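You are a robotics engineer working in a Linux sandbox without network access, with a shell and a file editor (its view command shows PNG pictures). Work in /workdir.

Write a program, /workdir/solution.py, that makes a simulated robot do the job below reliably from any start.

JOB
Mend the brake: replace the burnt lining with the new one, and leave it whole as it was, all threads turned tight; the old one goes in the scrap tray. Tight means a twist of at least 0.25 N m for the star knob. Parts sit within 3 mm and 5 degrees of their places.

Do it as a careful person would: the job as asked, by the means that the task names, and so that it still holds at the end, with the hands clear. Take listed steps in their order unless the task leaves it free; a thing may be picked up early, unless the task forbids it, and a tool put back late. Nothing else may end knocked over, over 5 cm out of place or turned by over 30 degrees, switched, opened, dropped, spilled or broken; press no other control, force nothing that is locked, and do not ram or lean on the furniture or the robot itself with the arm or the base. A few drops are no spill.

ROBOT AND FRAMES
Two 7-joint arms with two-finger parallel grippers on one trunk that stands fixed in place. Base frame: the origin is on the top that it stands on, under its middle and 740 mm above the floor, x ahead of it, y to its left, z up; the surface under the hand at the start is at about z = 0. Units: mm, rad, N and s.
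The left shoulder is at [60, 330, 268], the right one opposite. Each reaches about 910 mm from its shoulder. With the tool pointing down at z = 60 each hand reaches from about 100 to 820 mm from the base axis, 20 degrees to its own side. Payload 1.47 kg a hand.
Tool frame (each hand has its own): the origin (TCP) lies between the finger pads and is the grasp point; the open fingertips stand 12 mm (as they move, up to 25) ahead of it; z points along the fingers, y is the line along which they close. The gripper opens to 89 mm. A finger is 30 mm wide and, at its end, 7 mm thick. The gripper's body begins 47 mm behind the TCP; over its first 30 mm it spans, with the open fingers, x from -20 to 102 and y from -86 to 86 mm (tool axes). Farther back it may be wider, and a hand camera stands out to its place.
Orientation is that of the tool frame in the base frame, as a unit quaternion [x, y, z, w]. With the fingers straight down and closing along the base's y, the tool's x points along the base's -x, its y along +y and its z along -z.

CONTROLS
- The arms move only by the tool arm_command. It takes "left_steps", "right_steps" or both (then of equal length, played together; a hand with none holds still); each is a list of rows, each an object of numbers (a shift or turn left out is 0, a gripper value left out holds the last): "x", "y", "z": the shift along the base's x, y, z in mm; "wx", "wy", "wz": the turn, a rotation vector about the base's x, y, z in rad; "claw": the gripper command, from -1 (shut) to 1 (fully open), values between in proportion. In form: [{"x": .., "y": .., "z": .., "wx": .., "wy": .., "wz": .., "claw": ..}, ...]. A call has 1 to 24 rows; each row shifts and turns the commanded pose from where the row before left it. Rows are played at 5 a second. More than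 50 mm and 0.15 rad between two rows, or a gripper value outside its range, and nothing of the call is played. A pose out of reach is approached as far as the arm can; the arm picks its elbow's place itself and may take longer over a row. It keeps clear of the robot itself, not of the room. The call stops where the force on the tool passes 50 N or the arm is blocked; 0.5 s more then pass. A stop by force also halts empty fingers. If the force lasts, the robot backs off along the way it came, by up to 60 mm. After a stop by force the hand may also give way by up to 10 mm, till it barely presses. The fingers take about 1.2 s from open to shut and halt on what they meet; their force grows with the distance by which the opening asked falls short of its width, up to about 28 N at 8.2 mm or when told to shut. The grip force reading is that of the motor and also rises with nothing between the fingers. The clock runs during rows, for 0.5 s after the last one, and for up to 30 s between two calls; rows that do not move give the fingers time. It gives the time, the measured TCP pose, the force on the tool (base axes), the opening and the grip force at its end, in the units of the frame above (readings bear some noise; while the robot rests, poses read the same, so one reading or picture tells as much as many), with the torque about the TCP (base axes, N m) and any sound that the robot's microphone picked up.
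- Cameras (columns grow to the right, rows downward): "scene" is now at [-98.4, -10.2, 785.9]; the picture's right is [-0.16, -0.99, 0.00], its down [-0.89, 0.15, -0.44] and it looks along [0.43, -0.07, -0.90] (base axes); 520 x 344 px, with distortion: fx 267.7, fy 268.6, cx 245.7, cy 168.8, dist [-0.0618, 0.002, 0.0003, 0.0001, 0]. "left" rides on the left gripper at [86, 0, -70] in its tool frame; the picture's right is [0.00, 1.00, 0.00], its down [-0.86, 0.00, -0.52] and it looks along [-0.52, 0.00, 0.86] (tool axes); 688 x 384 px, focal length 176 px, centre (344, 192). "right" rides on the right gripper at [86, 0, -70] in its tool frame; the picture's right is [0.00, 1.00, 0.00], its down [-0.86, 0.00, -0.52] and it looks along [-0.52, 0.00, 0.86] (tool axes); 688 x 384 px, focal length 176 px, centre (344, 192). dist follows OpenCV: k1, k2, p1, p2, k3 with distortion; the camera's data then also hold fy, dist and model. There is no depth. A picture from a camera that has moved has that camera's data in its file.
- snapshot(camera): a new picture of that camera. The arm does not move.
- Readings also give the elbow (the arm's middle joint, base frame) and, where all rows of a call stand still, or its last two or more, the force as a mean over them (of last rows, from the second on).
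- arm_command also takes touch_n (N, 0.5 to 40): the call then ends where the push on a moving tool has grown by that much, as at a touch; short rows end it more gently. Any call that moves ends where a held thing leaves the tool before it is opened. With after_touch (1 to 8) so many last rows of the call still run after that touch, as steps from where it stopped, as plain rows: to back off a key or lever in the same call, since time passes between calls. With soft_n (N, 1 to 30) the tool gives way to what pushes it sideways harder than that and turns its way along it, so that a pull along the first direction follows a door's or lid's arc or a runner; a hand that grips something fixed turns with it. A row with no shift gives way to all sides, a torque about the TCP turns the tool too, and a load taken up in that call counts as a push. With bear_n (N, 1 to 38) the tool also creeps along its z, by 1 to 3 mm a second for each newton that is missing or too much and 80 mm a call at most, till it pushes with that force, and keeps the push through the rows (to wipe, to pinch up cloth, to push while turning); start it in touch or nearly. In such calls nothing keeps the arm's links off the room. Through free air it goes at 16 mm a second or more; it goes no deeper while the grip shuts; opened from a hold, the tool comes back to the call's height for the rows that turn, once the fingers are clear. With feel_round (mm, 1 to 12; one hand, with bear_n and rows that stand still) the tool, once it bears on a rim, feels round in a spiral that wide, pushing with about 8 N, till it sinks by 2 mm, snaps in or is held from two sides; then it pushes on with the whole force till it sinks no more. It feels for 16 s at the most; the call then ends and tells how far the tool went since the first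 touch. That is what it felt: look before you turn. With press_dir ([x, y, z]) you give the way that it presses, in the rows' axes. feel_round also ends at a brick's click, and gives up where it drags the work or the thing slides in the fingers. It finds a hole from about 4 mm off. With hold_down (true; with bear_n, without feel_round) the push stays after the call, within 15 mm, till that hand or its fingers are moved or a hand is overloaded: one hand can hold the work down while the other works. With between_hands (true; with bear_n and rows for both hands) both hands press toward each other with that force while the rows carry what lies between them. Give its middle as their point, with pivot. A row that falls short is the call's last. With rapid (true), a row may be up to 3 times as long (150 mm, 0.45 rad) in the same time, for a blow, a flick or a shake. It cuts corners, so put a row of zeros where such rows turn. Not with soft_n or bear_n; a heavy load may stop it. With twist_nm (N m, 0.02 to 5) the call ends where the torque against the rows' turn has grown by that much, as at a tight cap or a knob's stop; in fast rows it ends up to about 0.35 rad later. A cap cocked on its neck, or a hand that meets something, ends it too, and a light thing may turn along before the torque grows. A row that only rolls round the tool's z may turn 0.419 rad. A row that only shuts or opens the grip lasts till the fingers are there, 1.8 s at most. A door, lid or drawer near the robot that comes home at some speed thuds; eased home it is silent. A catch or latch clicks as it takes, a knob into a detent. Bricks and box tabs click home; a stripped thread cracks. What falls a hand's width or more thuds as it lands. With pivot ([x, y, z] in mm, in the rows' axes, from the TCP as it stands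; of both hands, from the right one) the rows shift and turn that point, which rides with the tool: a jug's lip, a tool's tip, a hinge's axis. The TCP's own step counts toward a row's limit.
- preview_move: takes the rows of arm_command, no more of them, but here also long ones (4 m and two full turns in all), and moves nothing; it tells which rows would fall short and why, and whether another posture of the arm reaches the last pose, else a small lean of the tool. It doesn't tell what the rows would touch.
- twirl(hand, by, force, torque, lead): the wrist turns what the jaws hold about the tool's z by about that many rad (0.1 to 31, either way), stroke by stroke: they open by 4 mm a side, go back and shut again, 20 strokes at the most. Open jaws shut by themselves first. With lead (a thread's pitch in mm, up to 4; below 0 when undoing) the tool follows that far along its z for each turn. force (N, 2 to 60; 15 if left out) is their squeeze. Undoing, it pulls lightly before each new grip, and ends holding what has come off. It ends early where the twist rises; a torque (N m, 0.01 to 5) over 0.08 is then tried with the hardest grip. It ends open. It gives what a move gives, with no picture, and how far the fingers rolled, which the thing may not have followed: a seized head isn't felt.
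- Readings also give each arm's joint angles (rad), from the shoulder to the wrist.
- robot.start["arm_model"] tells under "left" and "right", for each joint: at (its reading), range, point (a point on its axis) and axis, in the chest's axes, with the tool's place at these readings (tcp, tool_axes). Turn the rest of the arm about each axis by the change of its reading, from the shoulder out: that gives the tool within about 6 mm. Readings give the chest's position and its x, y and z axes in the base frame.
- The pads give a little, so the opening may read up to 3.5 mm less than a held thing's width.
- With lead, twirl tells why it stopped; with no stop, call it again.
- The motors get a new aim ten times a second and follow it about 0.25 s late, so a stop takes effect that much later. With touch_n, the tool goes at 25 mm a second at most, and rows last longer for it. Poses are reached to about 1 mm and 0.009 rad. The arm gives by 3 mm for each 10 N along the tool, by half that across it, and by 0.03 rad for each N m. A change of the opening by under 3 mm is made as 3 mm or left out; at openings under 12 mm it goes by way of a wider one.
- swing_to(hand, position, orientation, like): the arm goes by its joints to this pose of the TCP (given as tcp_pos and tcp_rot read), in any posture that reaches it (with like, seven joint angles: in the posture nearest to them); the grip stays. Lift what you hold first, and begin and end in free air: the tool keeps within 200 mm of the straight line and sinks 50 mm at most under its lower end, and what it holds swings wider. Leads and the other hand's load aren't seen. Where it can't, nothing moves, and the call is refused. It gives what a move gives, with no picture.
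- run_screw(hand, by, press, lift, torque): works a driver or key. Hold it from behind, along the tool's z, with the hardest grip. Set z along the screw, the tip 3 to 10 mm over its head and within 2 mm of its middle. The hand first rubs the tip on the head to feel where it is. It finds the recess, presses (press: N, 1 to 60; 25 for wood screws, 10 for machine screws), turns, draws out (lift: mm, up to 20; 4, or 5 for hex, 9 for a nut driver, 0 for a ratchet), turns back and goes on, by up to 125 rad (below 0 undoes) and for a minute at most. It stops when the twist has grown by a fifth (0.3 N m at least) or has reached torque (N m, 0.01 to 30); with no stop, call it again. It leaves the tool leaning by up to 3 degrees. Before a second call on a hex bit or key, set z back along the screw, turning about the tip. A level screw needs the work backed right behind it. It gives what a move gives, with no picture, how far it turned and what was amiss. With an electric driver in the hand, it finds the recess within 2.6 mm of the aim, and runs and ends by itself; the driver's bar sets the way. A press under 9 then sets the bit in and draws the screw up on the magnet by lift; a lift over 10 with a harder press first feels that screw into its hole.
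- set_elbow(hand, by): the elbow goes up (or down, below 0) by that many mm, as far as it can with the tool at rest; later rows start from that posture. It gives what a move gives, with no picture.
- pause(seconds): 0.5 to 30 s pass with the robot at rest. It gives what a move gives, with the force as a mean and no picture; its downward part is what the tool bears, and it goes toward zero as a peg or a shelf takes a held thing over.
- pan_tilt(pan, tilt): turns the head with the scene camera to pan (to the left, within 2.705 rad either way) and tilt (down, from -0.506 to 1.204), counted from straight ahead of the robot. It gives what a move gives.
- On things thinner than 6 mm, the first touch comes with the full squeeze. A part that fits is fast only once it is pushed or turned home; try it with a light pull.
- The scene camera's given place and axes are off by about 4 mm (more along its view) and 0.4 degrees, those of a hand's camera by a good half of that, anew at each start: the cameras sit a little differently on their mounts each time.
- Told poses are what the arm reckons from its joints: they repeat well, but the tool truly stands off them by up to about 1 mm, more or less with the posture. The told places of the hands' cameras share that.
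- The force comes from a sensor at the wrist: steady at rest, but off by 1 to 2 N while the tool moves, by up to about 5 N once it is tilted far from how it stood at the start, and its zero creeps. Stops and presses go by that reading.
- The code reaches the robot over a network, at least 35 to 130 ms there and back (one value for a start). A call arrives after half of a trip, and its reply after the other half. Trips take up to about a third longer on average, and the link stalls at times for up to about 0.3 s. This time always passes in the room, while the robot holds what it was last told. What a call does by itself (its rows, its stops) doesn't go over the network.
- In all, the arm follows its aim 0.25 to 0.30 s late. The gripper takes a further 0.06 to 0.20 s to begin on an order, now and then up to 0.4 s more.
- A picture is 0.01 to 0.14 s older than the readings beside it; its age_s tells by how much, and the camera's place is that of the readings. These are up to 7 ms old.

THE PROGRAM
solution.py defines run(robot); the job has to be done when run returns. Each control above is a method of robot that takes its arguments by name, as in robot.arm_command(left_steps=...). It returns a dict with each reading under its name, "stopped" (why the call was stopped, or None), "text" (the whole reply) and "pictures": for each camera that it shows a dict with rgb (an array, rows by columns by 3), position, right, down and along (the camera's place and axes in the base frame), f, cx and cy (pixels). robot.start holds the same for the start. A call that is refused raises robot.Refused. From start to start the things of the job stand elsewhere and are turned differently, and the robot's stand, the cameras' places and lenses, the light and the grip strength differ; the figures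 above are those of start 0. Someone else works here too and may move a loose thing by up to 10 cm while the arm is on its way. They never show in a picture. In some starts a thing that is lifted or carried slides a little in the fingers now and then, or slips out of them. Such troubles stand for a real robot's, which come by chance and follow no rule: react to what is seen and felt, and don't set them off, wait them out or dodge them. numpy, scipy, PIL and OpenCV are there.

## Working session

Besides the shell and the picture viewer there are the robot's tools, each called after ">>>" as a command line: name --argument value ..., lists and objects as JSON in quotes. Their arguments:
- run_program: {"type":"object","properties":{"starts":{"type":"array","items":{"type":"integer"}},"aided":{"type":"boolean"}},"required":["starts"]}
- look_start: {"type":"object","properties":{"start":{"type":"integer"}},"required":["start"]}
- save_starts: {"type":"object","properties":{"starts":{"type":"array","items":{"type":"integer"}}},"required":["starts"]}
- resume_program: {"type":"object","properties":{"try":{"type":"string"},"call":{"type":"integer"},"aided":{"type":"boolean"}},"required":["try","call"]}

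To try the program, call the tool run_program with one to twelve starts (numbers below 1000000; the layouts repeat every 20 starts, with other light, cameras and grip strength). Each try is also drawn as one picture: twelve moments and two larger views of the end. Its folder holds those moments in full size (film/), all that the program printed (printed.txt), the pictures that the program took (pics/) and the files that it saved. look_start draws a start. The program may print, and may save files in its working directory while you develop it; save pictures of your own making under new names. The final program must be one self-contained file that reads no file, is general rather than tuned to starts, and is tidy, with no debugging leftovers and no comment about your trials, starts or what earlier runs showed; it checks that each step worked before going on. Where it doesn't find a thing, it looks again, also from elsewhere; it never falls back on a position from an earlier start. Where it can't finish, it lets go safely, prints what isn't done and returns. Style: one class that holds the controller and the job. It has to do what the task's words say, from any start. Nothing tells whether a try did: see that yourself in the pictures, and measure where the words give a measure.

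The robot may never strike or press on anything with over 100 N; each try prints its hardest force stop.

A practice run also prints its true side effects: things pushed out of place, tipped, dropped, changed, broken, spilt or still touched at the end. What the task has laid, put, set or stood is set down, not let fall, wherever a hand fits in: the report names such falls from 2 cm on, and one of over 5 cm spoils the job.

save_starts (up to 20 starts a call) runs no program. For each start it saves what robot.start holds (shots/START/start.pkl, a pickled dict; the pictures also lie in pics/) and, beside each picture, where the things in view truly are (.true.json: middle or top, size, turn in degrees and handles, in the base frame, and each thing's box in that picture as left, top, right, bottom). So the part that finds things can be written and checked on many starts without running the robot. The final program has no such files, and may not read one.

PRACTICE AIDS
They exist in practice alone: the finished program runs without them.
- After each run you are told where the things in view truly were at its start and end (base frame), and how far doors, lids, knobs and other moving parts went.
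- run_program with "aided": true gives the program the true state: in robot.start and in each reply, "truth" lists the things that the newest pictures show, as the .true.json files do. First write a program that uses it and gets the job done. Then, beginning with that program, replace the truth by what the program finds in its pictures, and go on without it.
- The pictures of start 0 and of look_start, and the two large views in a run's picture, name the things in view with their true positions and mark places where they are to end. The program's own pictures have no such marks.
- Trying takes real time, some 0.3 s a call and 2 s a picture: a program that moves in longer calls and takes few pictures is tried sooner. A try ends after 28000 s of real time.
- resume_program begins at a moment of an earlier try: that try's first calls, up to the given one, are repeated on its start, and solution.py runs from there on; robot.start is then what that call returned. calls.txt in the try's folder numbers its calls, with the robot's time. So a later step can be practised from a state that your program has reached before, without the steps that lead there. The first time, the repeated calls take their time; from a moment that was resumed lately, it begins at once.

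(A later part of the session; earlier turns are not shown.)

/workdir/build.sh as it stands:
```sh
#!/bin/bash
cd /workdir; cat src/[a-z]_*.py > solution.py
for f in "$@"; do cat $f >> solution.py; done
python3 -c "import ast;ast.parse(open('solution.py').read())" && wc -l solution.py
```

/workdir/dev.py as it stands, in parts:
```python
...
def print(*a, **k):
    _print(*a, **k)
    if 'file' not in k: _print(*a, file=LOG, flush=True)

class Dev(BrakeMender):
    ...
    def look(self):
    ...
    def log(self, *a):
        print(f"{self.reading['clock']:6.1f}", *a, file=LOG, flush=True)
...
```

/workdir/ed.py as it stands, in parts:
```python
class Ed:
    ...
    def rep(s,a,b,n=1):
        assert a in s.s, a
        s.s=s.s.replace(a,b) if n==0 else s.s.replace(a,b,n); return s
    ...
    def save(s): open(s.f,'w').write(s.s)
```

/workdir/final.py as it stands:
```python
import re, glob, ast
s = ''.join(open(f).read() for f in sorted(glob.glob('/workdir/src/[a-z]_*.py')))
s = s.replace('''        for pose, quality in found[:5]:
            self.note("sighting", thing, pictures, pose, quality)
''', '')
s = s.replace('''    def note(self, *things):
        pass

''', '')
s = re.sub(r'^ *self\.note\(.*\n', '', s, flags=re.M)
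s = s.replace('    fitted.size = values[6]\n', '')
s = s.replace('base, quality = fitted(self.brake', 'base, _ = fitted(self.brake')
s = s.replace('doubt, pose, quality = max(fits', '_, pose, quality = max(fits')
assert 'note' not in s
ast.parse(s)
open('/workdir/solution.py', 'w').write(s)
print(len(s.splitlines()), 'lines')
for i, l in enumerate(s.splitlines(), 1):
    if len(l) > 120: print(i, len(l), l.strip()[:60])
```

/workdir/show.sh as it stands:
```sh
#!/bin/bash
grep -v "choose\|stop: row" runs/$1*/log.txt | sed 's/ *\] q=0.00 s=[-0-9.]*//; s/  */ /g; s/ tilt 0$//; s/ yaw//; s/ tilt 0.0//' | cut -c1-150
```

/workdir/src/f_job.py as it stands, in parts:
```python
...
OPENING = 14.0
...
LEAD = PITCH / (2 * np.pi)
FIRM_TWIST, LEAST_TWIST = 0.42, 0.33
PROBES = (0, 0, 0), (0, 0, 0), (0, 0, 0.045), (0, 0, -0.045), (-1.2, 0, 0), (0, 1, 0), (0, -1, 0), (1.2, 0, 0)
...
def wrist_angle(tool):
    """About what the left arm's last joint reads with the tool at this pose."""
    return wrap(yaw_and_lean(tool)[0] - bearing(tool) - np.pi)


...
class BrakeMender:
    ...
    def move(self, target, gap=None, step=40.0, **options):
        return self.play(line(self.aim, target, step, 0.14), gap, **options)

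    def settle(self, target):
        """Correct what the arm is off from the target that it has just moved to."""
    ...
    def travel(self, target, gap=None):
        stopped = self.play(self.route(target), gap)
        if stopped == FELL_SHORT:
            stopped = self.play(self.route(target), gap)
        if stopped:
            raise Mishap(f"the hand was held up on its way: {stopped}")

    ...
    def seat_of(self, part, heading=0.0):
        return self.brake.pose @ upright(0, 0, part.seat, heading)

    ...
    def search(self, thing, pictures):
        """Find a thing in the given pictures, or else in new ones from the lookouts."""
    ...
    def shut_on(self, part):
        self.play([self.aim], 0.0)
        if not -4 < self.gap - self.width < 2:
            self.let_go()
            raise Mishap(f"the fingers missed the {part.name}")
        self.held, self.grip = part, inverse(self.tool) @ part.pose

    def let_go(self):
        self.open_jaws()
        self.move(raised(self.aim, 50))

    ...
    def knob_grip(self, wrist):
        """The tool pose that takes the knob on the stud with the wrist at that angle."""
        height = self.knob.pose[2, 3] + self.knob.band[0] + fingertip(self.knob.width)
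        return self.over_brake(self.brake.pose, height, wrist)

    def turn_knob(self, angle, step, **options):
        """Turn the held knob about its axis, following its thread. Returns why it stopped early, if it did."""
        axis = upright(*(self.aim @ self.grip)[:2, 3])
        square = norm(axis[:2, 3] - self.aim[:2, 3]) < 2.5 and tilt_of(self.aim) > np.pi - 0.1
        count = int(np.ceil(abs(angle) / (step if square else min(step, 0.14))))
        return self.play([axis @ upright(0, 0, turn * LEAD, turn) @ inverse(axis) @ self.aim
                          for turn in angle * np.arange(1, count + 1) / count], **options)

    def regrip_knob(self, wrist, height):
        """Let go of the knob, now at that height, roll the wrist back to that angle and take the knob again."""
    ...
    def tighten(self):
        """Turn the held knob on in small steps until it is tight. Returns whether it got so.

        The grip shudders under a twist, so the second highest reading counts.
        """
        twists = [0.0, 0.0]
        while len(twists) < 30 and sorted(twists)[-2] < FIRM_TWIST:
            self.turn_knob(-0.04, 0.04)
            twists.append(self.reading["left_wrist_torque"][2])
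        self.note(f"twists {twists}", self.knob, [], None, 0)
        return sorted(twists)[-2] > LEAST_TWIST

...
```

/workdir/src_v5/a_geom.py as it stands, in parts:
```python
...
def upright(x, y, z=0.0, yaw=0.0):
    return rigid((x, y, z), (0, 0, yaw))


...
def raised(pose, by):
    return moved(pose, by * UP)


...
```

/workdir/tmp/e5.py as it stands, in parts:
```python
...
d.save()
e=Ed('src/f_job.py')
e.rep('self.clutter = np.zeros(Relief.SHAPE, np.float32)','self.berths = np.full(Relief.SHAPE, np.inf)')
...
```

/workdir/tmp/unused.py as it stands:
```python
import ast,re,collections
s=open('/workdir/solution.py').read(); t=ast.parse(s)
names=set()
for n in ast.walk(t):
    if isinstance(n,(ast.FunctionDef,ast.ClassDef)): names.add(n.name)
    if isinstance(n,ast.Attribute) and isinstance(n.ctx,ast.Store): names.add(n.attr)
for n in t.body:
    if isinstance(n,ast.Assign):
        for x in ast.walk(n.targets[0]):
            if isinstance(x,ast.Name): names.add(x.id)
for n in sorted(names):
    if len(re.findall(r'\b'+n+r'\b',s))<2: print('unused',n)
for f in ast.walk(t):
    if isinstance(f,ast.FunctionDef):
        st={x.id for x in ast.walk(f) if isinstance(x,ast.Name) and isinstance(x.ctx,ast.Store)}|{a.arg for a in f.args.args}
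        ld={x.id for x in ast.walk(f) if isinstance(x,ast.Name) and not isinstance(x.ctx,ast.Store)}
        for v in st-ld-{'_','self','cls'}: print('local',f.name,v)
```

>>> resume_program --try "058_start166" --call 351 --aided true

```text
start 166: the program ran to its end; ended at 616 s after 18 calls; force stops 0; side effects: none; picture: runs/062_start166/film.png
truly, at the start (base frame, mm): lining middle [406.0, 141.0, 6.0], turned -40.0 degrees; brake disc middle [260.0, 0.0, 58.0], turned -90.0 degrees; lining middle [272.0, 0.0, 69.0], turned -90.0 degrees; spring plate middle [260.0, 0.0, 91.0], turned -90.0 degrees; star knob middle [260.0, 0.0, 119.0], turned -90.0 degrees; burnt lining middle [272.0, 0.0, 46.0], turned -90.0 degrees; scrap top [227.0, -278.0, 4.0], turned -80.0 degrees; brake leaflet middle [616.0, -17.0, 133.0], turned -89.0 degrees; scrap tray middle [227.0, -278.0, 13.0], turned -80.0 degrees
truly, at the end (base frame, mm): lining middle [270.0, 0.0, 46.0], turned -90.0 degrees; brake disc middle [260.0, 0.0, 57.0], turned 0.0 degrees; lining middle [272.0, 0.0, 69.0], turned -90.0 degrees; spring plate middle [260.0, -1.0, 91.0], turned -90.0 degrees; star knob middle [260.0, 0.0, 119.0], turned 83.0 degrees; burnt lining middle [228.0, -278.0, 10.0], turned -80.0 degrees; scrap top [227.0, -278.0, 4.0], turned -80.0 degrees; scrap tray middle [227.0, -278.0, 13.0], turned -80.0 degrees; brake leaflet middle [616.0, -17.0, 133.0], turned -89.0 degrees
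twist/knob turned: 0.03/0 0.25/0 0.25/-1 0.50/-1 0.29/-2 0.50/-3
```

>>> resume_program --try "058_start154" --call 365 --aided true

```text
start 154: the program ran to its end; ended at 646 s after 31 calls; force stops 0; side effects: none; picture: runs/063_start154/film.png
truly, at the start (base frame, mm): lining middle [171.0, 241.0, 6.0], turned 21.0 degrees; brake disc middle [310.0, 50.0, 58.0], turned -90.0 degrees; lining middle [322.0, 50.0, 69.0], turned -90.0 degrees; spring plate middle [310.0, 50.0, 91.0], turned -90.0 degrees; star knob middle [310.0, 50.0, 119.0], turned -90.0 degrees; burnt lining middle [322.0, 50.0, 46.0], turned -90.0 degrees; scrap top [315.0, -266.0, 4.0], turned -111.0 degrees; brake leaflet middle [602.0, -58.0, 133.0], turned -104.0 degrees; scrap tray middle [315.0, -266.0, 13.0], turned -111.0 degrees
truly, at the end (base frame, mm): lining middle [321.0, 50.0, 46.0], turned -90.0 degrees; brake disc middle [310.0, 50.0, 57.0], turned 0.0 degrees; lining middle [322.0, 50.0, 69.0], turned -90.0 degrees; spring plate middle [310.0, 49.0, 91.0], turned -88.0 degrees; star knob middle [310.0, 50.0, 119.0], turned 70.0 degrees; burnt lining middle [315.0, -267.0, 10.0], turned -111.0 degrees; scrap top [315.0, -266.0, 4.0], turned -111.0 degrees; brake leaflet middle [602.0, -58.0, 133.0], turned -104.0 degrees; scrap tray middle [315.0, -266.0, 13.0], turned -111.0 degrees
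twist/knob turned: 0.13/0 0.30/0 0.69/-1 0.45/-1 0.43/-1 0.58/-1 0.61/-2 0.64/-2 0.68/-2 0.67/-2 0.49/-2 0.55/-3
```

```bash
cd /workdir && cat > tmp/r4.py <<'E'


def run(robot):
    d = Dev(robot); d.SAVE = False
    def knob():
        d.look()
        return [t for t in d.truth if t['name'] == 'star knob'][0]
    t = knob()
    d.brake.pose = upright(*t['centre'][:2])
    d.knob.pose = d.seat_of(d.knob); d.width = d.knob.width
    tool = d.knob_grip(1.0)
    d.travel(raised(tool, 50), d.width + OPENING)
    d.move(tool); d.settle(tool)
    zero = robot.pause(seconds=0.5)['left_wrist_torque'][2]
    d.shut_on(d.knob)
    for name, step, count in ('undo', 0.06, 14), ('tighten', -0.04, 44):
        out = []
        for i in range(count):
            d.turn_knob(step, abs(step))
            tw = d.reading['left_wrist_torque'][2] - zero
            out.append(f"{tw:.2f}/{knob()['yaw'] - t['yaw']:.0f}")
        print(name, 'twist/knob turned:', *out)
        if name == 'undo': d.regrip_knob(wrist_angle(d.aim), 107)
    d.let_go()
E
./build.sh dev.py tmp/r4.py
```

```text
1671 solution.py
```

>>> resume_program --try "058_start156" --call 347 --aided true

```text
start 156: the program ran to its end; ended at 671 s after 126 calls; force stops 0; side effects: none; picture: runs/064_start156/film.png
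truly, at the start (base frame, mm): lining middle [261.0, 235.0, 6.0], turned 103.0 degrees; brake disc middle [310.0, 50.0, 58.0], turned -90.0 degrees; lining middle [322.0, 50.0, 69.0], turned -90.0 degrees; spring plate middle [310.0, 50.0, 91.0], turned -90.0 degrees; star knob middle [310.0, 50.0, 119.0], turned -90.0 degrees; burnt lining middle [322.0, 50.0, 46.0], turned -90.0 degrees; scrap top [289.0, -231.0, 4.0], turned -78.0 degrees; brake leaflet middle [575.0, 4.0, 133.0], turned -109.0 degrees; scrap tray middle [289.0, -231.0, 13.0], turned -78.0 degrees
truly, at the end (base frame, mm): lining middle [320.0, 50.0, 45.0], turned -90.0 degrees; brake disc middle [310.0, 50.0, 57.0], turned -90.0 degrees; lining middle [322.0, 50.0, 69.0], turned -90.0 degrees; spring plate middle [310.0, 49.0, 91.0], turned -106.0 degrees; star knob middle [310.0, 50.0, 119.0], turned 72.0 degrees; burnt lining middle [289.0, -232.0, 10.0], turned -145.0 degrees; scrap top [289.0, -231.0, 4.0], turned -78.0 degrees; brake leaflet middle [575.0, 4.0, 133.0], turned -109.0 degrees; scrap tray middle [289.0, -231.0, 13.0], turned -78.0 degrees
undo twist/knob turned: -0.38/2 -0.32/6 -0.15/9 -0.12/13 -0.17/16 -0.14/20 -0.12/23 -0.11/27 -0.10/30 -0.08/34 -0.08/37 -0.06/40 -0.03/44 -0.05/48
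tighten twist/knob turned: 0.05/45 0.06/43 0.05/41 0.07/39 0.08/36 0.07/34 0.09/32 0.09/29 0.07/27 0.10/25 0.14/22 0.15/20 0.14/18 0.13/16 0.22/13 0.25/11 0.15/9 0.27/7 0.31/5 0.19/3 0.48/1 0.39/-1 0.56/-3 0.64/-5 0.67/-7 0.13/-9 0.84/-10 0.55/-11 0.92/-13 0.75/-13 0.49/-13 0.57/-13 0.54/-14 0.56/-14 0.50/-14 0.38/-14 0.46/-14 0.72/-14 0.89/-14 0.81/-15 0.69/-15 0.35/-15 0.62/-15 0.56/-15
```

>>> resume_program --try "058_start166" --call 351 --aided true

```text
start 166: the program ran to its end; ended at 670 s after 126 calls; force stops 0; side effects: none; picture: runs/065_start166/film.png
truly, at the start (base frame, mm): lining middle [406.0, 141.0, 6.0], turned -40.0 degrees; brake disc middle [260.0, 0.0, 58.0], turned -90.0 degrees; lining middle [272.0, 0.0, 69.0], turned -90.0 degrees; spring plate middle [260.0, 0.0, 91.0], turned -90.0 degrees; star knob middle [260.0, 0.0, 119.0], turned -90.0 degrees; burnt lining middle [272.0, 0.0, 46.0], turned -90.0 degrees; scrap top [227.0, -278.0, 4.0], turned -80.0 degrees; brake leaflet middle [616.0, -17.0, 133.0], turned -89.0 degrees; scrap tray middle [227.0, -278.0, 13.0], turned -80.0 degrees
truly, at the end (base frame, mm): lining middle [270.0, 0.0, 45.0], turned -90.0 degrees; brake disc middle [260.0, 0.0, 57.0], turned 0.0 degrees; lining middle [272.0, 0.0, 69.0], turned -90.0 degrees; spring plate middle [260.0, -1.0, 91.0], turned -91.0 degrees; star knob middle [260.0, 0.0, 119.0], turned 74.0 degrees; burnt lining middle [228.0, -278.0, 10.0], turned -80.0 degrees; scrap top [227.0, -278.0, 4.0], turned -80.0 degrees; scrap tray middle [227.0, -278.0, 13.0], turned -80.0 degrees; brake leaflet middle [616.0, -17.0, 133.0], turned -89.0 degrees
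undo twist/knob turned: -0.37/2 -0.29/6 -0.22/9 -0.14/13 -0.13/17 -0.12/20 -0.11/23 -0.08/27 -0.07/30 -0.08/34 -0.06/37 -0.06/40 -0.03/44 -0.04/48
tighten twist/knob turned: 0.05/45 0.05/43 0.04/41 0.05/38 0.04/36 0.05/34 0.09/32 0.10/29 0.09/27 0.09/25 0.10/22 0.14/20 0.12/18 0.15/16 0.19/13 0.14/11 0.13/9 0.16/7 0.25/5 0.23/3 0.27/0 0.54/-2 0.46/-3 0.57/-4 0.46/-5 0.44/-5 0.36/-5 0.27/-5 0.36/-5 0.57/-5 0.67/-6 0.63/-8 0.79/-9 0.85/-11 0.66/-11 0.58/-11 0.44/-11 0.50/-11 0.43/-12 0.37/-12 0.31/-12 0.63/-12 0.55/-12 0.82/-12
```

```bash
cd /workdir && python3 - <<'E'
import glob, re, numpy as np
rows = []
for f in sorted(glob.glob('runs/0[3-4]*/log.txt')):
    for l in open(f):
        m = re.search(r'twists (\[.*?\])', l)
        if m:
            t = eval(m.group(1))[2:]
            rows.append((f.split('/')[1], t))
print(len(rows))
print('lengths', np.bincount([len(t) for _, t in rows]))
for n, t in rows:
    if len(t) >= 22 or len(t) <= 4 or sorted(t)[-2] < 0.42: print(n, len(t), t)
print('third highest', np.percentile([sorted(t)[-3] for _, t in rows if len(t) > 3], [0, 5, 25, 50, 75, 100]))
for n, t in rows[-8:]: print(n, t)
E
```

```text
49
lengths [0 0 0 0 0 0 0 0 2 3 4 7 7 7 6 8 2 1 0 1 0 1]
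third highest [0.28 0.32 0.35 0.37 0.39 0.41]
041_start114 [0.09, 0.11, 0.12, 0.14, 0.16, 0.2, 0.17, 0.27, 0.18, 0.26, 0.38, 0.43, 0.3, 0.48]
041_start117 [0.1, 0.1, 0.07, 0.13, 0.14, 0.06, 0.17, 0.21, 0.16, 0.22, 0.19, 0.35, 0.39, 0.34, 0.44, 0.48]
041_start118 [0.1, 0.13, 0.2, 0.21, 0.24, 0.29, 0.24, 0.31, 0.34, 0.31, 0.39, 0.53, 0.5]
041_start94 [0.12, 0.12, 0.15, 0.14, 0.16, 0.25, 0.28, 0.33, 0.4, 0.45, 0.43]
048_start130 [0.11, 0.14, 0.16, 0.19, 0.11, 0.23, 0.27, 0.33, 0.25, 0.43, 0.37, 0.28, 0.49]
048_start134 [0.19, 0.2, 0.23, 0.28, 0.23, 0.3, 0.27, 0.41, 0.5, 0.54]
048_start135 [0.13, 0.14, 0.14, 0.16, 0.17, 0.17, 0.28, 0.33, 0.26, 0.32, 0.44, 0.37, 0.36, 0.53]
048_start136 [0.09, 0.1, 0.11, 0.13, 0.17, 0.13, 0.11, 0.2, 0.28, 0.16, 0.19, 0.46, 0.47]
```

```bash
cd /workdir && python3 - <<'E'
from ed import Ed
Ed('src/f_job.py').rep('FIRM_TWIST, LEAST_TWIST = 0.42, 0.33', 'FIRM_TWIST, LEAST_TWIST = 0.55, 0.4').rep('len(twists) < 30', 'len(twists) < 34').save()
E
./build.sh dev.py
```

```text
1647 solution.py
```

>>> run_program --starts '[170,171,172,173,174,175,176,177,178,179,180,182]' --aided true

```text
start 170: the program ran to its end; ended at 583 s after 348 calls; force stops 0; side effects: none; picture: runs/066_start170/film.png
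truly, at the start (base frame, mm): lining middle [268.0, 143.0, 6.0], turned 127.0 degrees; brake disc middle [310.0, 50.0, 58.0], turned -90.0 degrees; lining middle [322.0, 50.0, 69.0], turned -90.0 degrees; spring plate middle [310.0, 50.0, 91.0], turned -90.0 degrees; star knob middle [310.0, 50.0, 119.0], turned -90.0 degrees; burnt lining middle [322.0, 50.0, 46.0], turned -90.0 degrees; scrap top [202.0, -193.0, 4.0], turned -87.0 degrees; scrap tray middle [202.0, -193.0, 13.0], turned -87.0 degrees; brake leaflet middle [690.0, -4.0, 133.0], turned -93.0 degrees
truly, at the end (base frame, mm): lining middle [321.0, 50.0, 46.0], turned -89.0 degrees; brake disc middle [310.0, 50.0, 57.0], turned -90.0 degrees; lining middle [323.0, 50.0, 69.0], turned -90.0 degrees; spring plate middle [310.0, 49.0, 91.0], turned -92.0 degrees; star knob middle [310.0, 50.0, 119.0], turned 79.0 degrees; burnt lining middle [203.0, -192.0, 10.0], turned -170.0 degrees; scrap top [202.0, -193.0, 4.0], turned -87.0 degrees; scrap tray middle [202.0, -193.0, 13.0], turned -87.0 degrees
The brake is mended.
mount [-1.27  2.76 -1.85] [ 0.25 -0.05 -0.05] pictures 46 cpu 58

start 171: the program ran to its end; ended at 665 s after 405 calls; force stops 0; side effects: none; picture: runs/066_start171/film.png
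truly, at the start (base frame, mm): lining middle [327.0, 181.0, 6.0], turned 130.0 degrees; brake disc middle [310.0, 50.0, 58.0], turned -90.0 degrees; lining middle [322.0, 50.0, 69.0], turned -90.0 degrees; spring plate middle [310.0, 50.0, 91.0], turned -90.0 degrees; star knob middle [310.0, 50.0, 119.0], turned -90.0 degrees; burnt lining middle [322.0, 50.0, 46.0], turned -90.0 degrees; scrap top [308.0, -149.0, 4.0], turned -124.0 degrees; scrap tray middle [308.0, -149.0, 13.0], turned -124.0 degrees; brake leaflet middle [620.0, -53.0, 133.0], turned -84.0 degrees
truly, at the end (base frame, mm): lining middle [321.0, 50.0, 46.0], turned -90.0 degrees; brake disc middle [310.0, 50.0, 57.0], turned -90.0 degrees; lining middle [321.0, 50.0, 69.0], turned -90.0 degrees; spring plate middle [309.0, 50.0, 91.0], turned -97.0 degrees; star knob middle [310.0, 50.0, 119.0], turned 89.0 degrees; burnt lining middle [308.0, -151.0, 10.0], turned -147.0 degrees; scrap top [308.0, -149.0, 4.0], turned -124.0 degrees; scrap tray middle [308.0, -149.0, 13.0], turned -124.0 degrees; brake leaflet middle [620.0, -53.0, 133.0], turned -84.0 degrees
Trying again: the spring plate slipped out of the fingers.
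Trying again: the upper lining slipped out of the fingers.
The brake is mended.
mount [0.79 1.34 2.03] [-0.02  0.25  0.14] pictures 59 cpu 76

start 172: the program ran to its end; ended at 646 s after 363 calls; force stops 0; side effects: none; picture: runs/066_start172/film.png
truly, at the start (base frame, mm): lining middle [209.0, 369.0, 6.0], turned -63.0 degrees; brake disc middle [260.0, 50.0, 58.0], turned -90.0 degrees; lining middle [272.0, 50.0, 69.0], turned -90.0 degrees; spring plate middle [260.0, 50.0, 91.0], turned -90.0 degrees; star knob middle [260.0, 50.0, 119.0], turned -90.0 degrees; burnt lining middle [272.0, 50.0, 46.0], turned -90.0 degrees; scrap top [224.0, -209.0, 4.0], turned -113.0 degrees; brake leaflet middle [541.0, -54.0, 133.0], turned -90.0 degrees; scrap tray middle [224.0, -209.0, 13.0], turned -113.0 degrees
truly, at the end (base frame, mm): lining middle [271.0, 50.0, 46.0], turned -90.0 degrees; brake disc middle [260.0, 50.0, 57.0], turned -90.0 degrees; lining middle [272.0, 50.0, 69.0], turned -90.0 degrees; spring plate middle [260.0, 49.0, 91.0], turned -89.0 degrees; star knob middle [260.0, 50.0, 119.0], turned 76.0 degrees; burnt lining middle [225.0, -210.0, 10.0], turned 179.0 degrees; scrap top [224.0, -209.0, 4.0], turned -113.0 degrees; brake leaflet middle [541.0, -54.0, 133.0], turned -90.0 degrees; scrap tray middle [224.0, -209.0, 13.0], turned -113.0 degrees
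The brake is mended.
mount [-1.96 -0.24 -0.83] [ 0.08 -0.01 -0.03] pictures 51 cpu 90

start 173: the program ran to its end; ended at 636 s after 354 calls; force stops 0; side effects: none; picture: runs/066_start173/film.png
truly, at the start (base frame, mm): lining middle [333.0, 169.0, 6.0], turned 140.0 degrees; brake disc middle [310.0, 50.0, 58.0], turned -90.0 degrees; lining middle [322.0, 50.0, 69.0], turned -90.0 degrees; spring plate middle [310.0, 50.0, 91.0], turned -90.0 degrees; star knob middle [310.0, 50.0, 119.0], turned -90.0 degrees; burnt lining middle [322.0, 50.0, 46.0], turned -90.0 degrees; scrap top [384.0, -162.0, 4.0], turned -58.0 degrees; scrap tray middle [384.0, -162.0, 13.0], turned -58.0 degrees; brake leaflet middle [629.0, 105.0, 133.0], turned -99.0 degrees
truly, at the end (base frame, mm): lining middle [321.0, 50.0, 46.0], turned -90.0 degrees; brake disc middle [310.0, 50.0, 57.0], turned -88.0 degrees; lining middle [322.0, 50.0, 69.0], turned -90.0 degrees; spring plate middle [311.0, 49.0, 91.0], turned -62.0 degrees; star knob middle [310.0, 50.0, 119.0], turned 68.0 degrees; burnt lining middle [384.0, -163.0, 10.0], turned -148.0 degrees; scrap top [384.0, -162.0, 4.0], turned -58.0 degrees; scrap tray middle [384.0, -162.0, 13.0], turned -58.0 degrees; brake leaflet middle [629.0, 105.0, 133.0], turned -99.0 degrees
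The brake is mended.
mount [-0.37  3.1  -2.92] [ 0.2  -0.06 -0.03] pictures 48 cpu 67

start 174: the program ran to its end; ended at 707 s after 404 calls; force stops 0; side effects: none; picture: runs/066_start174/film.png
truly, at the start (base frame, mm): lining middle [171.0, 241.0, 6.0], turned 21.0 degrees; brake disc middle [310.0, 50.0, 58.0], turned -90.0 degrees; lining middle [322.0, 50.0, 69.0], turned -90.0 degrees; spring plate middle [310.0, 50.0, 91.0], turned -90.0 degrees; star knob middle [310.0, 50.0, 119.0], turned -90.0 degrees; burnt lining middle [322.0, 50.0, 46.0], turned -90.0 degrees; scrap top [315.0, -266.0, 4.0], turned -111.0 degrees; brake leaflet middle [602.0, -58.0, 133.0], turned -104.0 degrees; scrap tray middle [315.0, -266.0, 13.0], turned -111.0 degrees
truly, at the end (base frame, mm): lining middle [321.0, 50.0, 46.0], turned -90.0 degrees; brake disc middle [310.0, 50.0, 57.0], turned 0.0 degrees; lining middle [321.0, 50.0, 69.0], turned -90.0 degrees; spring plate middle [309.0, 50.0, 91.0], turned -6.0 degrees; star knob middle [310.0, 50.0, 119.0], turned 82.0 degrees; burnt lining middle [314.0, -267.0, 10.0], turned 159.0 degrees; scrap top [315.0, -266.0, 4.0], turned -111.0 degrees; brake leaflet middle [602.0, -58.0, 133.0], turned -104.0 degrees
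Trying again: the spring plate is not where it was.
The brake is mended.
mount [-1.6  -0.29  1.42] [ 0.15  0.02 -0.01] pictures 59 cpu 74

start 175: the program ran to its end; ended at 624 s after 370 calls; force stops 0; side effects: none; picture: runs/066_start175/film.png
truly, at the start (base frame, mm): lining middle [451.0, 112.0, 6.0], turned 155.0 degrees; brake disc middle [310.0, 50.0, 58.0], turned -90.0 degrees; lining middle [322.0, 50.0, 69.0], turned -90.0 degrees; spring plate middle [310.0, 50.0, 91.0], turned -90.0 degrees; star knob middle [310.0, 50.0, 119.0], turned -90.0 degrees; burnt lining middle [322.0, 50.0, 46.0], turned -90.0 degrees; scrap top [239.0, -112.0, 4.0], turned -118.0 degrees; brake leaflet middle [659.0, 181.0, 133.0], turned -97.0 degrees; scrap tray middle [239.0, -112.0, 13.0], turned -118.0 degrees
truly, at the end (base frame, mm): lining middle [320.0, 50.0, 46.0], turned -90.0 degrees; brake disc middle [310.0, 50.0, 57.0], turned -90.0 degrees; lining middle [321.0, 50.0, 69.0], turned -90.0 degrees; spring plate middle [310.0, 49.0, 91.0], turned -89.0 degrees; star knob middle [310.0, 50.0, 119.0], turned 75.0 degrees; burnt lining middle [239.0, -112.0, 10.0], turned -118.0 degrees; scrap top [239.0, -112.0, 4.0], turned -118.0 degrees; scrap tray middle [239.0, -112.0, 13.0], turned -118.0 degrees
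The brake is mended.
mount [ 0.12  1.6  -3.55] [0.25 0.21 0.13] pictures 51 cpu 64

start 176: the program ran to its end; ended at 663 s after 378 calls; force stops 0; side effects: none; picture: runs/066_start176/film.png
truly, at the start (base frame, mm): lining middle [261.0, 235.0, 6.0], turned 103.0 degrees; brake disc middle [310.0, 50.0, 58.0], turned -90.0 degrees; lining middle [322.0, 50.0, 69.0], turned -90.0 degrees; spring plate middle [310.0, 50.0, 91.0], turned -90.0 degrees; star knob middle [310.0, 50.0, 119.0], turned -90.0 degrees; burnt lining middle [322.0, 50.0, 46.0], turned -90.0 degrees; scrap top [289.0, -231.0, 4.0], turned -78.0 degrees; brake leaflet middle [575.0, 4.0, 133.0], turned -109.0 degrees; scrap tray middle [289.0, -231.0, 13.0], turned -78.0 degrees
truly, at the end (base frame, mm): lining middle [320.0, 50.0, 46.0], turned -90.0 degrees; brake disc middle [310.0, 50.0, 57.0], turned 2.0 degrees; lining middle [322.0, 50.0, 69.0], turned -90.0 degrees; spring plate middle [310.0, 49.0, 91.0], turned -59.0 degrees; star knob middle [310.0, 50.0, 119.0], turned 82.0 degrees; burnt lining middle [289.0, -233.0, 10.0], turned -168.0 degrees; scrap top [289.0, -231.0, 4.0], turned -78.0 degrees; brake leaflet middle [575.0, 4.0, 133.0], turned -109.0 degrees; scrap tray middle [289.0, -231.0, 13.0], turned -78.0 degrees
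The brake is mended.
mount [-1.62  1.62 -5.  ] [0.32 0.06 0.06] pictures 53 cpu 73

start 177: the program ran to its end; ended at 806 s after 455 calls; force stops 0; side effects: none; picture: runs/066_start177/film.png
truly, at the start (base frame, mm): lining middle [154.0, 241.0, 6.0], turned -36.0 degrees; brake disc middle [310.0, 50.0, 58.0], turned -90.0 degrees; lining middle [322.0, 50.0, 69.0], turned -90.0 degrees; spring plate middle [310.0, 50.0, 91.0], turned -90.0 degrees; star knob middle [310.0, 50.0, 119.0], turned -90.0 degrees; burnt lining middle [322.0, 50.0, 46.0], turned -90.0 degrees; scrap top [214.0, -167.0, 4.0], turned -96.0 degrees; brake leaflet middle [624.0, 61.0, 133.0], turned -103.0 degrees; scrap tray middle [214.0, -167.0, 13.0], turned -96.0 degrees
truly, at the end (base frame, mm): lining middle [321.0, 50.0, 46.0], turned -90.0 degrees; brake disc middle [310.0, 50.0, 57.0], turned -88.0 degrees; lining middle [322.0, 50.0, 69.0], turned -90.0 degrees; spring plate middle [310.0, 49.0, 91.0], turned -137.0 degrees; star knob middle [310.0, 50.0, 119.0], turned 77.0 degrees; burnt lining middle [213.0, -169.0, 10.0], turned 174.0 degrees; scrap top [214.0, -167.0, 4.0], turned -96.0 degrees; brake leaflet middle [624.0, 61.0, 133.0], turned -103.0 degrees; scrap tray middle [214.0, -167.0, 13.0], turned -96.0 degrees
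Trying again: the new lining is not where it was.
Trying again: the brake disc slipped out of the fingers.
Trying again: the brake disc slipped out of the fingers.
The brake is mended.
mount [ 0.06  0.99 -0.67] [ 0.14 -0.45 -0.3 ] pictures 71 cpu 118

start 178: the program ran to its end; ended at 651 s after 393 calls; force stops 0; side effects: none; picture: runs/066_start178/film.png
truly, at the start (base frame, mm): lining middle [200.0, 266.0, 6.0], turned 8.0 degrees; brake disc middle [310.0, 150.0, 58.0], turned -90.0 degrees; lining middle [322.0, 150.0, 69.0], turned -90.0 degrees; spring plate middle [310.0, 150.0, 91.0], turned -90.0 degrees; star knob middle [310.0, 150.0, 119.0], turned -90.0 degrees; burnt lining middle [322.0, 150.0, 46.0], turned -90.0 degrees; scrap top [366.0, -163.0, 4.0], turned -127.0 degrees; brake leaflet middle [582.0, 214.0, 133.0], turned -75.0 degrees; scrap tray middle [366.0, -163.0, 13.0], turned -127.0 degrees
truly, at the end (base frame, mm): lining middle [322.0, 150.0, 46.0], turned -90.0 degrees; brake disc middle [310.0, 150.0, 57.0], turned -89.0 degrees; lining middle [322.0, 150.0, 69.0], turned -90.0 degrees; spring plate middle [311.0, 150.0, 91.0], turned -62.0 degrees; star knob middle [310.0, 150.0, 119.0], turned -18.0 degrees; burnt lining middle [366.0, -164.0, 10.0], turned -127.0 degrees; scrap top [366.0, -163.0, 4.0], turned -127.0 degrees; brake leaflet middle [582.0, 214.0, 133.0], turned -75.0 degrees
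The brake is mended.
mount [2.83 0.73 4.54] [0.25 0.07 0.04] pictures 54 cpu 72

start 179: the program ran to its end; ended at 627 s after 364 calls; force stops 0; side effects: none; picture: runs/066_start179/film.png
truly, at the start (base frame, mm): lining middle [403.0, 138.0, 6.0], turned -35.0 degrees; brake disc middle [310.0, 150.0, 58.0], turned -90.0 degrees; lining middle [322.0, 150.0, 69.0], turned -90.0 degrees; spring plate middle [310.0, 150.0, 91.0], turned -90.0 degrees; star knob middle [310.0, 150.0, 119.0], turned -90.0 degrees; burnt lining middle [322.0, 150.0, 46.0], turned -90.0 degrees; scrap top [301.0, -140.0, 4.0], turned -114.0 degrees; brake leaflet middle [640.0, 201.0, 133.0], turned -77.0 degrees; scrap tray middle [301.0, -140.0, 13.0], turned -114.0 degrees
truly, at the end (base frame, mm): lining middle [322.0, 150.0, 46.0], turned -91.0 degrees; brake disc middle [310.0, 150.0, 57.0], turned -90.0 degrees; lining middle [322.0, 150.0, 69.0], turned -90.0 degrees; spring plate middle [310.0, 149.0, 91.0], turned -135.0 degrees; star knob middle [310.0, 150.0, 119.0], turned 9.0 degrees; burnt lining middle [302.0, -142.0, 10.0], turned -135.0 degrees; scrap top [301.0, -140.0, 4.0], turned -114.0 degrees; brake leaflet middle [640.0, 201.0, 133.0], turned -77.0 degrees
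The brake is mended.
mount [-2.17  0.24 -5.5 ] [0.38 0.23 0.16] pictures 49 cpu 65

start 180: the program ran to its end; ended at 596 s after 355 calls; force stops 0; side effects: none; picture: runs/066_start180/film.png
truly, at the start (base frame, mm): lining middle [195.0, 112.0, 6.0], turned 125.0 degrees; brake disc middle [310.0, 100.0, 58.0], turned -90.0 degrees; lining middle [322.0, 100.0, 69.0], turned -90.0 degrees; spring plate middle [310.0, 100.0, 91.0], turned -90.0 degrees; star knob middle [310.0, 100.0, 119.0], turned -90.0 degrees; burnt lining middle [322.0, 100.0, 46.0], turned -90.0 degrees; scrap top [358.0, -197.0, 4.0], turned -107.0 degrees; scrap tray middle [358.0, -197.0, 13.0], turned -107.0 degrees; brake leaflet middle [572.0, 149.0, 133.0], turned -103.0 degrees
truly, at the end (base frame, mm): lining middle [322.0, 100.0, 46.0], turned -90.0 degrees; brake disc middle [310.0, 100.0, 57.0], turned 2.0 degrees; lining middle [322.0, 100.0, 69.0], turned -90.0 degrees; spring plate middle [310.0, 99.0, 91.0], turned -106.0 degrees; star knob middle [310.0, 100.0, 119.0], turned 74.0 degrees; burnt lining middle [359.0, -199.0, 10.0], turned -107.0 degrees; scrap top [358.0, -197.0, 4.0], turned -107.0 degrees; brake leaflet middle [572.0, 149.0, 133.0], turned -103.0 degrees
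The brake is mended.
mount [ 0.17 -1.6   3.21] [-0.03 -0.    0.02] pictures 48 cpu 72

start 182: the program ran to its end; ended at 720 s after 442 calls; force stops 0; side effects: none; picture: runs/066_start182/film.png
truly, at the start (base frame, mm): lining middle [125.0, 180.0, 6.0], turned -51.0 degrees; brake disc middle [260.0, 150.0, 58.0], turned -90.0 degrees; lining middle [272.0, 150.0, 69.0], turned -90.0 degrees; spring plate middle [260.0, 150.0, 91.0], turned -90.0 degrees; star knob middle [260.0, 150.0, 119.0], turned -90.0 degrees; burnt lining middle [272.0, 150.0, 46.0], turned -90.0 degrees; scrap top [187.0, 0.0, 4.0], turned -121.0 degrees; brake leaflet middle [522.0, 94.0, 133.0], turned -91.0 degrees; scrap tray middle [187.0, 0.0, 13.0], turned -121.0 degrees
truly, at the end (base frame, mm): lining middle [272.0, 150.0, 46.0], turned -89.0 degrees; brake disc middle [260.0, 150.0, 57.0], turned 179.0 degrees; lining middle [272.0, 150.0, 69.0], turned -91.0 degrees; spring plate middle [261.0, 150.0, 91.0], turned -58.0 degrees; star knob middle [260.0, 150.0, 119.0], turned -33.0 degrees; burnt lining middle [187.0, -2.0, 10.0], turned 149.0 degrees; scrap top [187.0, 0.0, 4.0], turned -121.0 degrees; brake leaflet middle [522.0, 94.0, 133.0], turned -91.0 degrees; scrap tray middle [187.0, 0.0, 13.0], turned -121.0 degrees
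Trying again: the brake disc does not go down to its seat.
The brake is mended.
mount [ 0.13  2.75 -0.32] [ 0.01 -0.   -0.  ] pictures 65 cpu 83
```

```bash
cd /workdir && for f in runs/066_*/log.txt; do echo -n "$(echo $f | cut -d/ -f2) "; grep -o "twists \[[^]]*\]" $f | sed 's/0\.0, 0\.0, //; s/0\././g; s/,//g'; done; grep -h SOUND runs/066_*/log.txt | sed 's/^ *[0-9.]* *//' | sort | uniq -c; ./show.sh 066_start182 | grep -B34 -A8 "does not go down" | cut -c1-140
```

```text
066_start170 twists [.14 .16 .07 .11 .17 .26 .18 .31 .11 .34 .3 .44 .55 .51 .45 .52 .75]
066_start171 twists [.1 .12 .11 .13 .17 .15 .15 .26 .3 .27 .35 .45 .54 .53 .47 .43 .37 .26 .33 .54 .6 .64]
066_start172 twists [-.07 .1 .16 .13 .11 .23 .28 .31 .23 .41 .33 .38 .39 .56 .63]
066_start173 twists [.09 .09 .13 .14 .13 .16 .2 .19 .22 .32 .24 .37 .32 .53 .51 .38 .42 .23 .55 .61]
066_start174 twists [.13 .14 .13 .16 .18 .22 .28 .1 .21 .2 .43 .42 .49 .58 .69]
066_start175 twists [.12 .16 .21 .18 .3 .32 .29 .42 .46 .5 .55 .45 .41 .42 .25 .49 .56]
066_start176 twists [.1 .13 .11 .15 .15 .16 .17 .15 .22 .17 .15 .21 .46 .51 .56 .6]
066_start177 twists [.1 .1 .11 .17 .16 .21 .13 .18 .31 .27 .39 .39 .47 .48 .57 .63]
066_start178 twists [.13 .16 .01 .13 -.01 -.04 -.02 .11 .29 .12 .21 .31 .48 .46 .56 .56]
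066_start179 twists [.1 .14 -.01 .15 .15 .13 .15 .24 .05 .15 .29 .4 .26 .51 .52 .63 .64]
066_start180 twists [.11 .15 .08 .11 .17 .2 .26 .14 .35 .22 .45 .34 .38 .54 .52 .45 .44 .25 .63 .68]
066_start182 twists [.0 .01 .23 .21 .3 .21 .23 .45 .4 .44 .44 .59 .53 .47 .46 .37 .45 .52 .65]
 416.2 base brake [37] q=0.79 s=-0.0 [260.5 150.3 0. ] 0.1
 417.5 aligned brake disc [ [260.3 150.1 122.6] 90.3 tilt 0.1 | err [ 0.3 0.1 -0.4] -0.7 tilt 1 F [0.3, 0.2, -1.0] T [-0.03, 0.04, 0.01]
 420.5 gauge brake disc [38] q=0.88 s=-0.0 [260.5 150.5 74.2] 91.0 tilt 0.1 | err [-0.5 0.5 -0.3] 0.0
 420.5 base brake [38] q=0.60 s=-0.0 [260.4 150.5 0. ] 0.1
 421.9 aligned brake disc [ [260.6 150.5 75. ] 89.6 tilt 0.1 | err [-0.4 0.5 -0.5] -0.4 tilt 0 F [0.3, 0.3, -1.4] T [-0.05, 0.03, 0.0]
 423.7 down brake disc [ [260.3 150.5 68.2] 89.6 tilt 0.2 | err [ 0.3 0.5 -0.3] -0.4 tilt 0 F [0.2, 0.3, -1.4] T [-0.05, 0.02, -0.01]
 424.7 gauge brake disc [39] q=0.82 s=-0.1 [259.6 150.6 74.5] 90.1 tilt 0.2 | err [-0.4 0.6 -0.5] 0.1
 424.7 base brake [39] q=0.67 s=-0.0 [260.5 150.3 0. ] 0.1
 426.1 aligned brake disc [ [260.8 150.5 75.2] 90.1 tilt 0.2 | err [-0.2 0.5 0.2] 0.1 tilt 0 F [0.0, 0.4, -1.9] T [-0.05, 0.0, 0.01]
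 427.7 down brake disc [ [260.5 150.4 69. ] 90.1 tilt 0.2 | err [-0.5 0.4 0. ] 0.1 tilt 1 F [0.3, -0.1, -1.2] T [0.0, 0.04, 0.0]
 428.7 gauge brake disc [40] q=0.76 s=0.0 [261.3 150. 74.7] 91.1 tilt 0.2 | err [ 0.3 0. -0.3] 1.1 tilt 1
 428.7 base brake [40] q=0.58 s=-0.0 [260.5 150.4 0. ] 0.1
 430.0 aligned brake disc [ [260.5 150.3 74.1] 92.6 tilt 0.4 | err [0.5 0.3 0.1] 1.6 tilt 0 F [-0.2, 0.2, -1.5] T [-0.05, -0.03, 0.0]
 431.9 down brake disc [ [260.6 150. 68.2] 92.6 tilt 0.4 | err [-0.4 0. -0.3] 1.6 tilt 1 F [0.2, 0.5, -1.2] T [-0.08, 0.02, 0.0]
 432.8 SLID brake disc [41] q=0.84 s=-0.1 [260.5 150.2 74.5] 93.6 tilt 3.0 | err [-0.5 0.2 -0.5] 2.6 tilt 1
 432.8 base brake [41] q=0.66 s=-0.0 [260.5 150.4 0. ] 0.1
 435.2 aligned brake disc [ [260.2 150.6 74.4] 87.4 | err [ 0.2 0.6 -0.1] 2.4 tilt 2 F [-0.4, 0.3, -1.7] T [-0.03, -0.05, 0.0]
 437.0 down brake disc [ [260.1 149.8 68.3] 87.4 tilt 0.1 | err [ 0.1 -0.2 -0.2] 2.4 tilt 1 F [0.4, 0.1, -1.3] T [-0.03, 0.06, 0.01]
 438.0 gauge brake disc [42] q=0.86 s=-0.1 [259.8 150.2 74.7] 86.9 tilt 0.1 | err [-0.2 0.2 -0.8] 1.9 tilt 1
 438.0 base brake [42] q=0.69 s=-0.0 [260.5 150.4 0. ] 0.1
 440.1 aligned brake disc [ [259.1 150.4 75. ] 90.0 tilt 0.1 | err [ 0.1 0.4 -0.5] 2.0 tilt 1 F [-0.3, 0.4, -1.7] T [-0.06, -0.04, 0.0]
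 441.8 down brake disc [ [259.8 150.1 67.7] 90.0 tilt 0.1 | err [-0.2 0.1 -0.3] 2.0 tilt 1 F [0.2, 0.4, -1.5] T [-0.07, 0.04, -0.02]
 442.8 gauge brake disc [43] q=0.90 s=-0.0 [259.5 150.7 74.7] 89.3 tilt 0.1 | err [-0.5 0.7 -0.3] 1.3 tilt 1
 442.8 base brake [43] q=0.73 s=-0.0 [260.5 150.5 0. ] 0.1
 444.1 aligned brake disc [ [260.5 151.7 74.6] 90.0 tilt 0.3 | err [-0.5 0.7 0.1] 1.0 tilt 1 F [-0.4, 0.2, -1.4] T [-0.03, -0.06, 0.0]
 445.8 down brake disc [ [260.4 151.4 68.6] 90.1 tilt 0.1 | err [-0.6 0.4 -0.4] 1.1 tilt 1 F [0.0, 0.1, -1.0] T [-0.01, -0.01, 0.0]
 446.8 gauge brake disc [44] q=0.79 s=-0.1 [260.3 151.8 74.4] 89.5 tilt 0.1 | err [ 0.3 0.8 -0.6] 0.5 tilt 1
 446.8 base brake [44] q=0.65 s=-0.0 [260.5 150.7 0. ] 0.1
 448.1 aligned brake disc [ [260.7 149.6 74.9] 89.9 tilt 0.3 | err [-0.3 0.6 -0.6] -0.1 tilt 1 F [0.2, 0.3, -1.4] T [-0.05, 0.02, -0.01]
 449.7 down brake disc [ [261. 149.5 68.8] 89.8 tilt 0.2 | err [-0. 0.5 -0.7] -0.2 tilt 1 F [0.0, 0.2, -1.4] T [-0.04, 0.0, 0.0]
 450.7 SLID brake disc [45] q=0.83 s=-0.1 [260.6 149.1 75.3] 85.9 tilt 2.2 | err [-0.4 0.1 -0.2] -4.1 tilt 1
 450.7 base brake [45] q=0.71 s=-0.0 [260.5 150.5 0. ] 0.1
 453.5 aligned brake disc [ [261.1 150.2 74.5] 90.4 tilt 0.1 | err [0.1 0.2 0. ] -3.6 tilt 1 F [0.1, 0.3, -1.4] T [-0.05, 0.02, 0.0]
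 454.9 down brake disc [ [261.4 150.3 69.7] 90.4 tilt 0.3 | err [ 0.4 0.3 -0.3] -3.6 tilt 0 F [0.0, 0.5, -1.4] T [-0.08, 0.01, 0.0]
Trying again: the brake disc does not go down to its seat.
 458.7 TAKE_STOCK brake disc
 465.9 PARK brake disc
 469.7 gauge brake disc [48] q=0.81 s=0.1 [ 230.1 -154.7 44.5] 3.1 tilt 0.4 | err [1.1 1.3 0. ] 0.1 tilt 1
 474.1 down brake disc [ [ 229.8 -155.7 0.2] -0.5 tilt 0.3 | err [0.8 1.3 0.2] -0.5 tilt 0 F [0.0, 0.2, -1.3] T [-0.02, 0.0, 0.0]
 476.3 TAKE_STOCK brake disc
 484.8 confirm brake disc [49, 50] q=0.87 s=-0.1 [ 229.5 -156.7 0. ] -4.2 | err [0.5 0.3 0. ] -4.2
 484.8 confirm spring plate [49, 50] q=0.74 s=-0.2 [301.2 -85.8 0. ] 0.5 | err [1.2 1.2 0. ] -0.0
 484.8 TAKE brake disc
```

```bash
cd /workdir && python3 final.py && python3 tmp/unused.py; cp solution.py final_067.py; diff final_055.py final_067.py
```

```text
1555 lines
752c752
< FIRM_TWIST, LEAST_TWIST = 0.42, 0.33
---
> FIRM_TWIST, LEAST_TWIST = 0.55, 0.4
1431c1431
<         while len(twists) < 30 and sorted(twists)[-2] < FIRM_TWIST:
---
>         while len(twists) < 34 and sorted(twists)[-2] < FIRM_TWIST:
```

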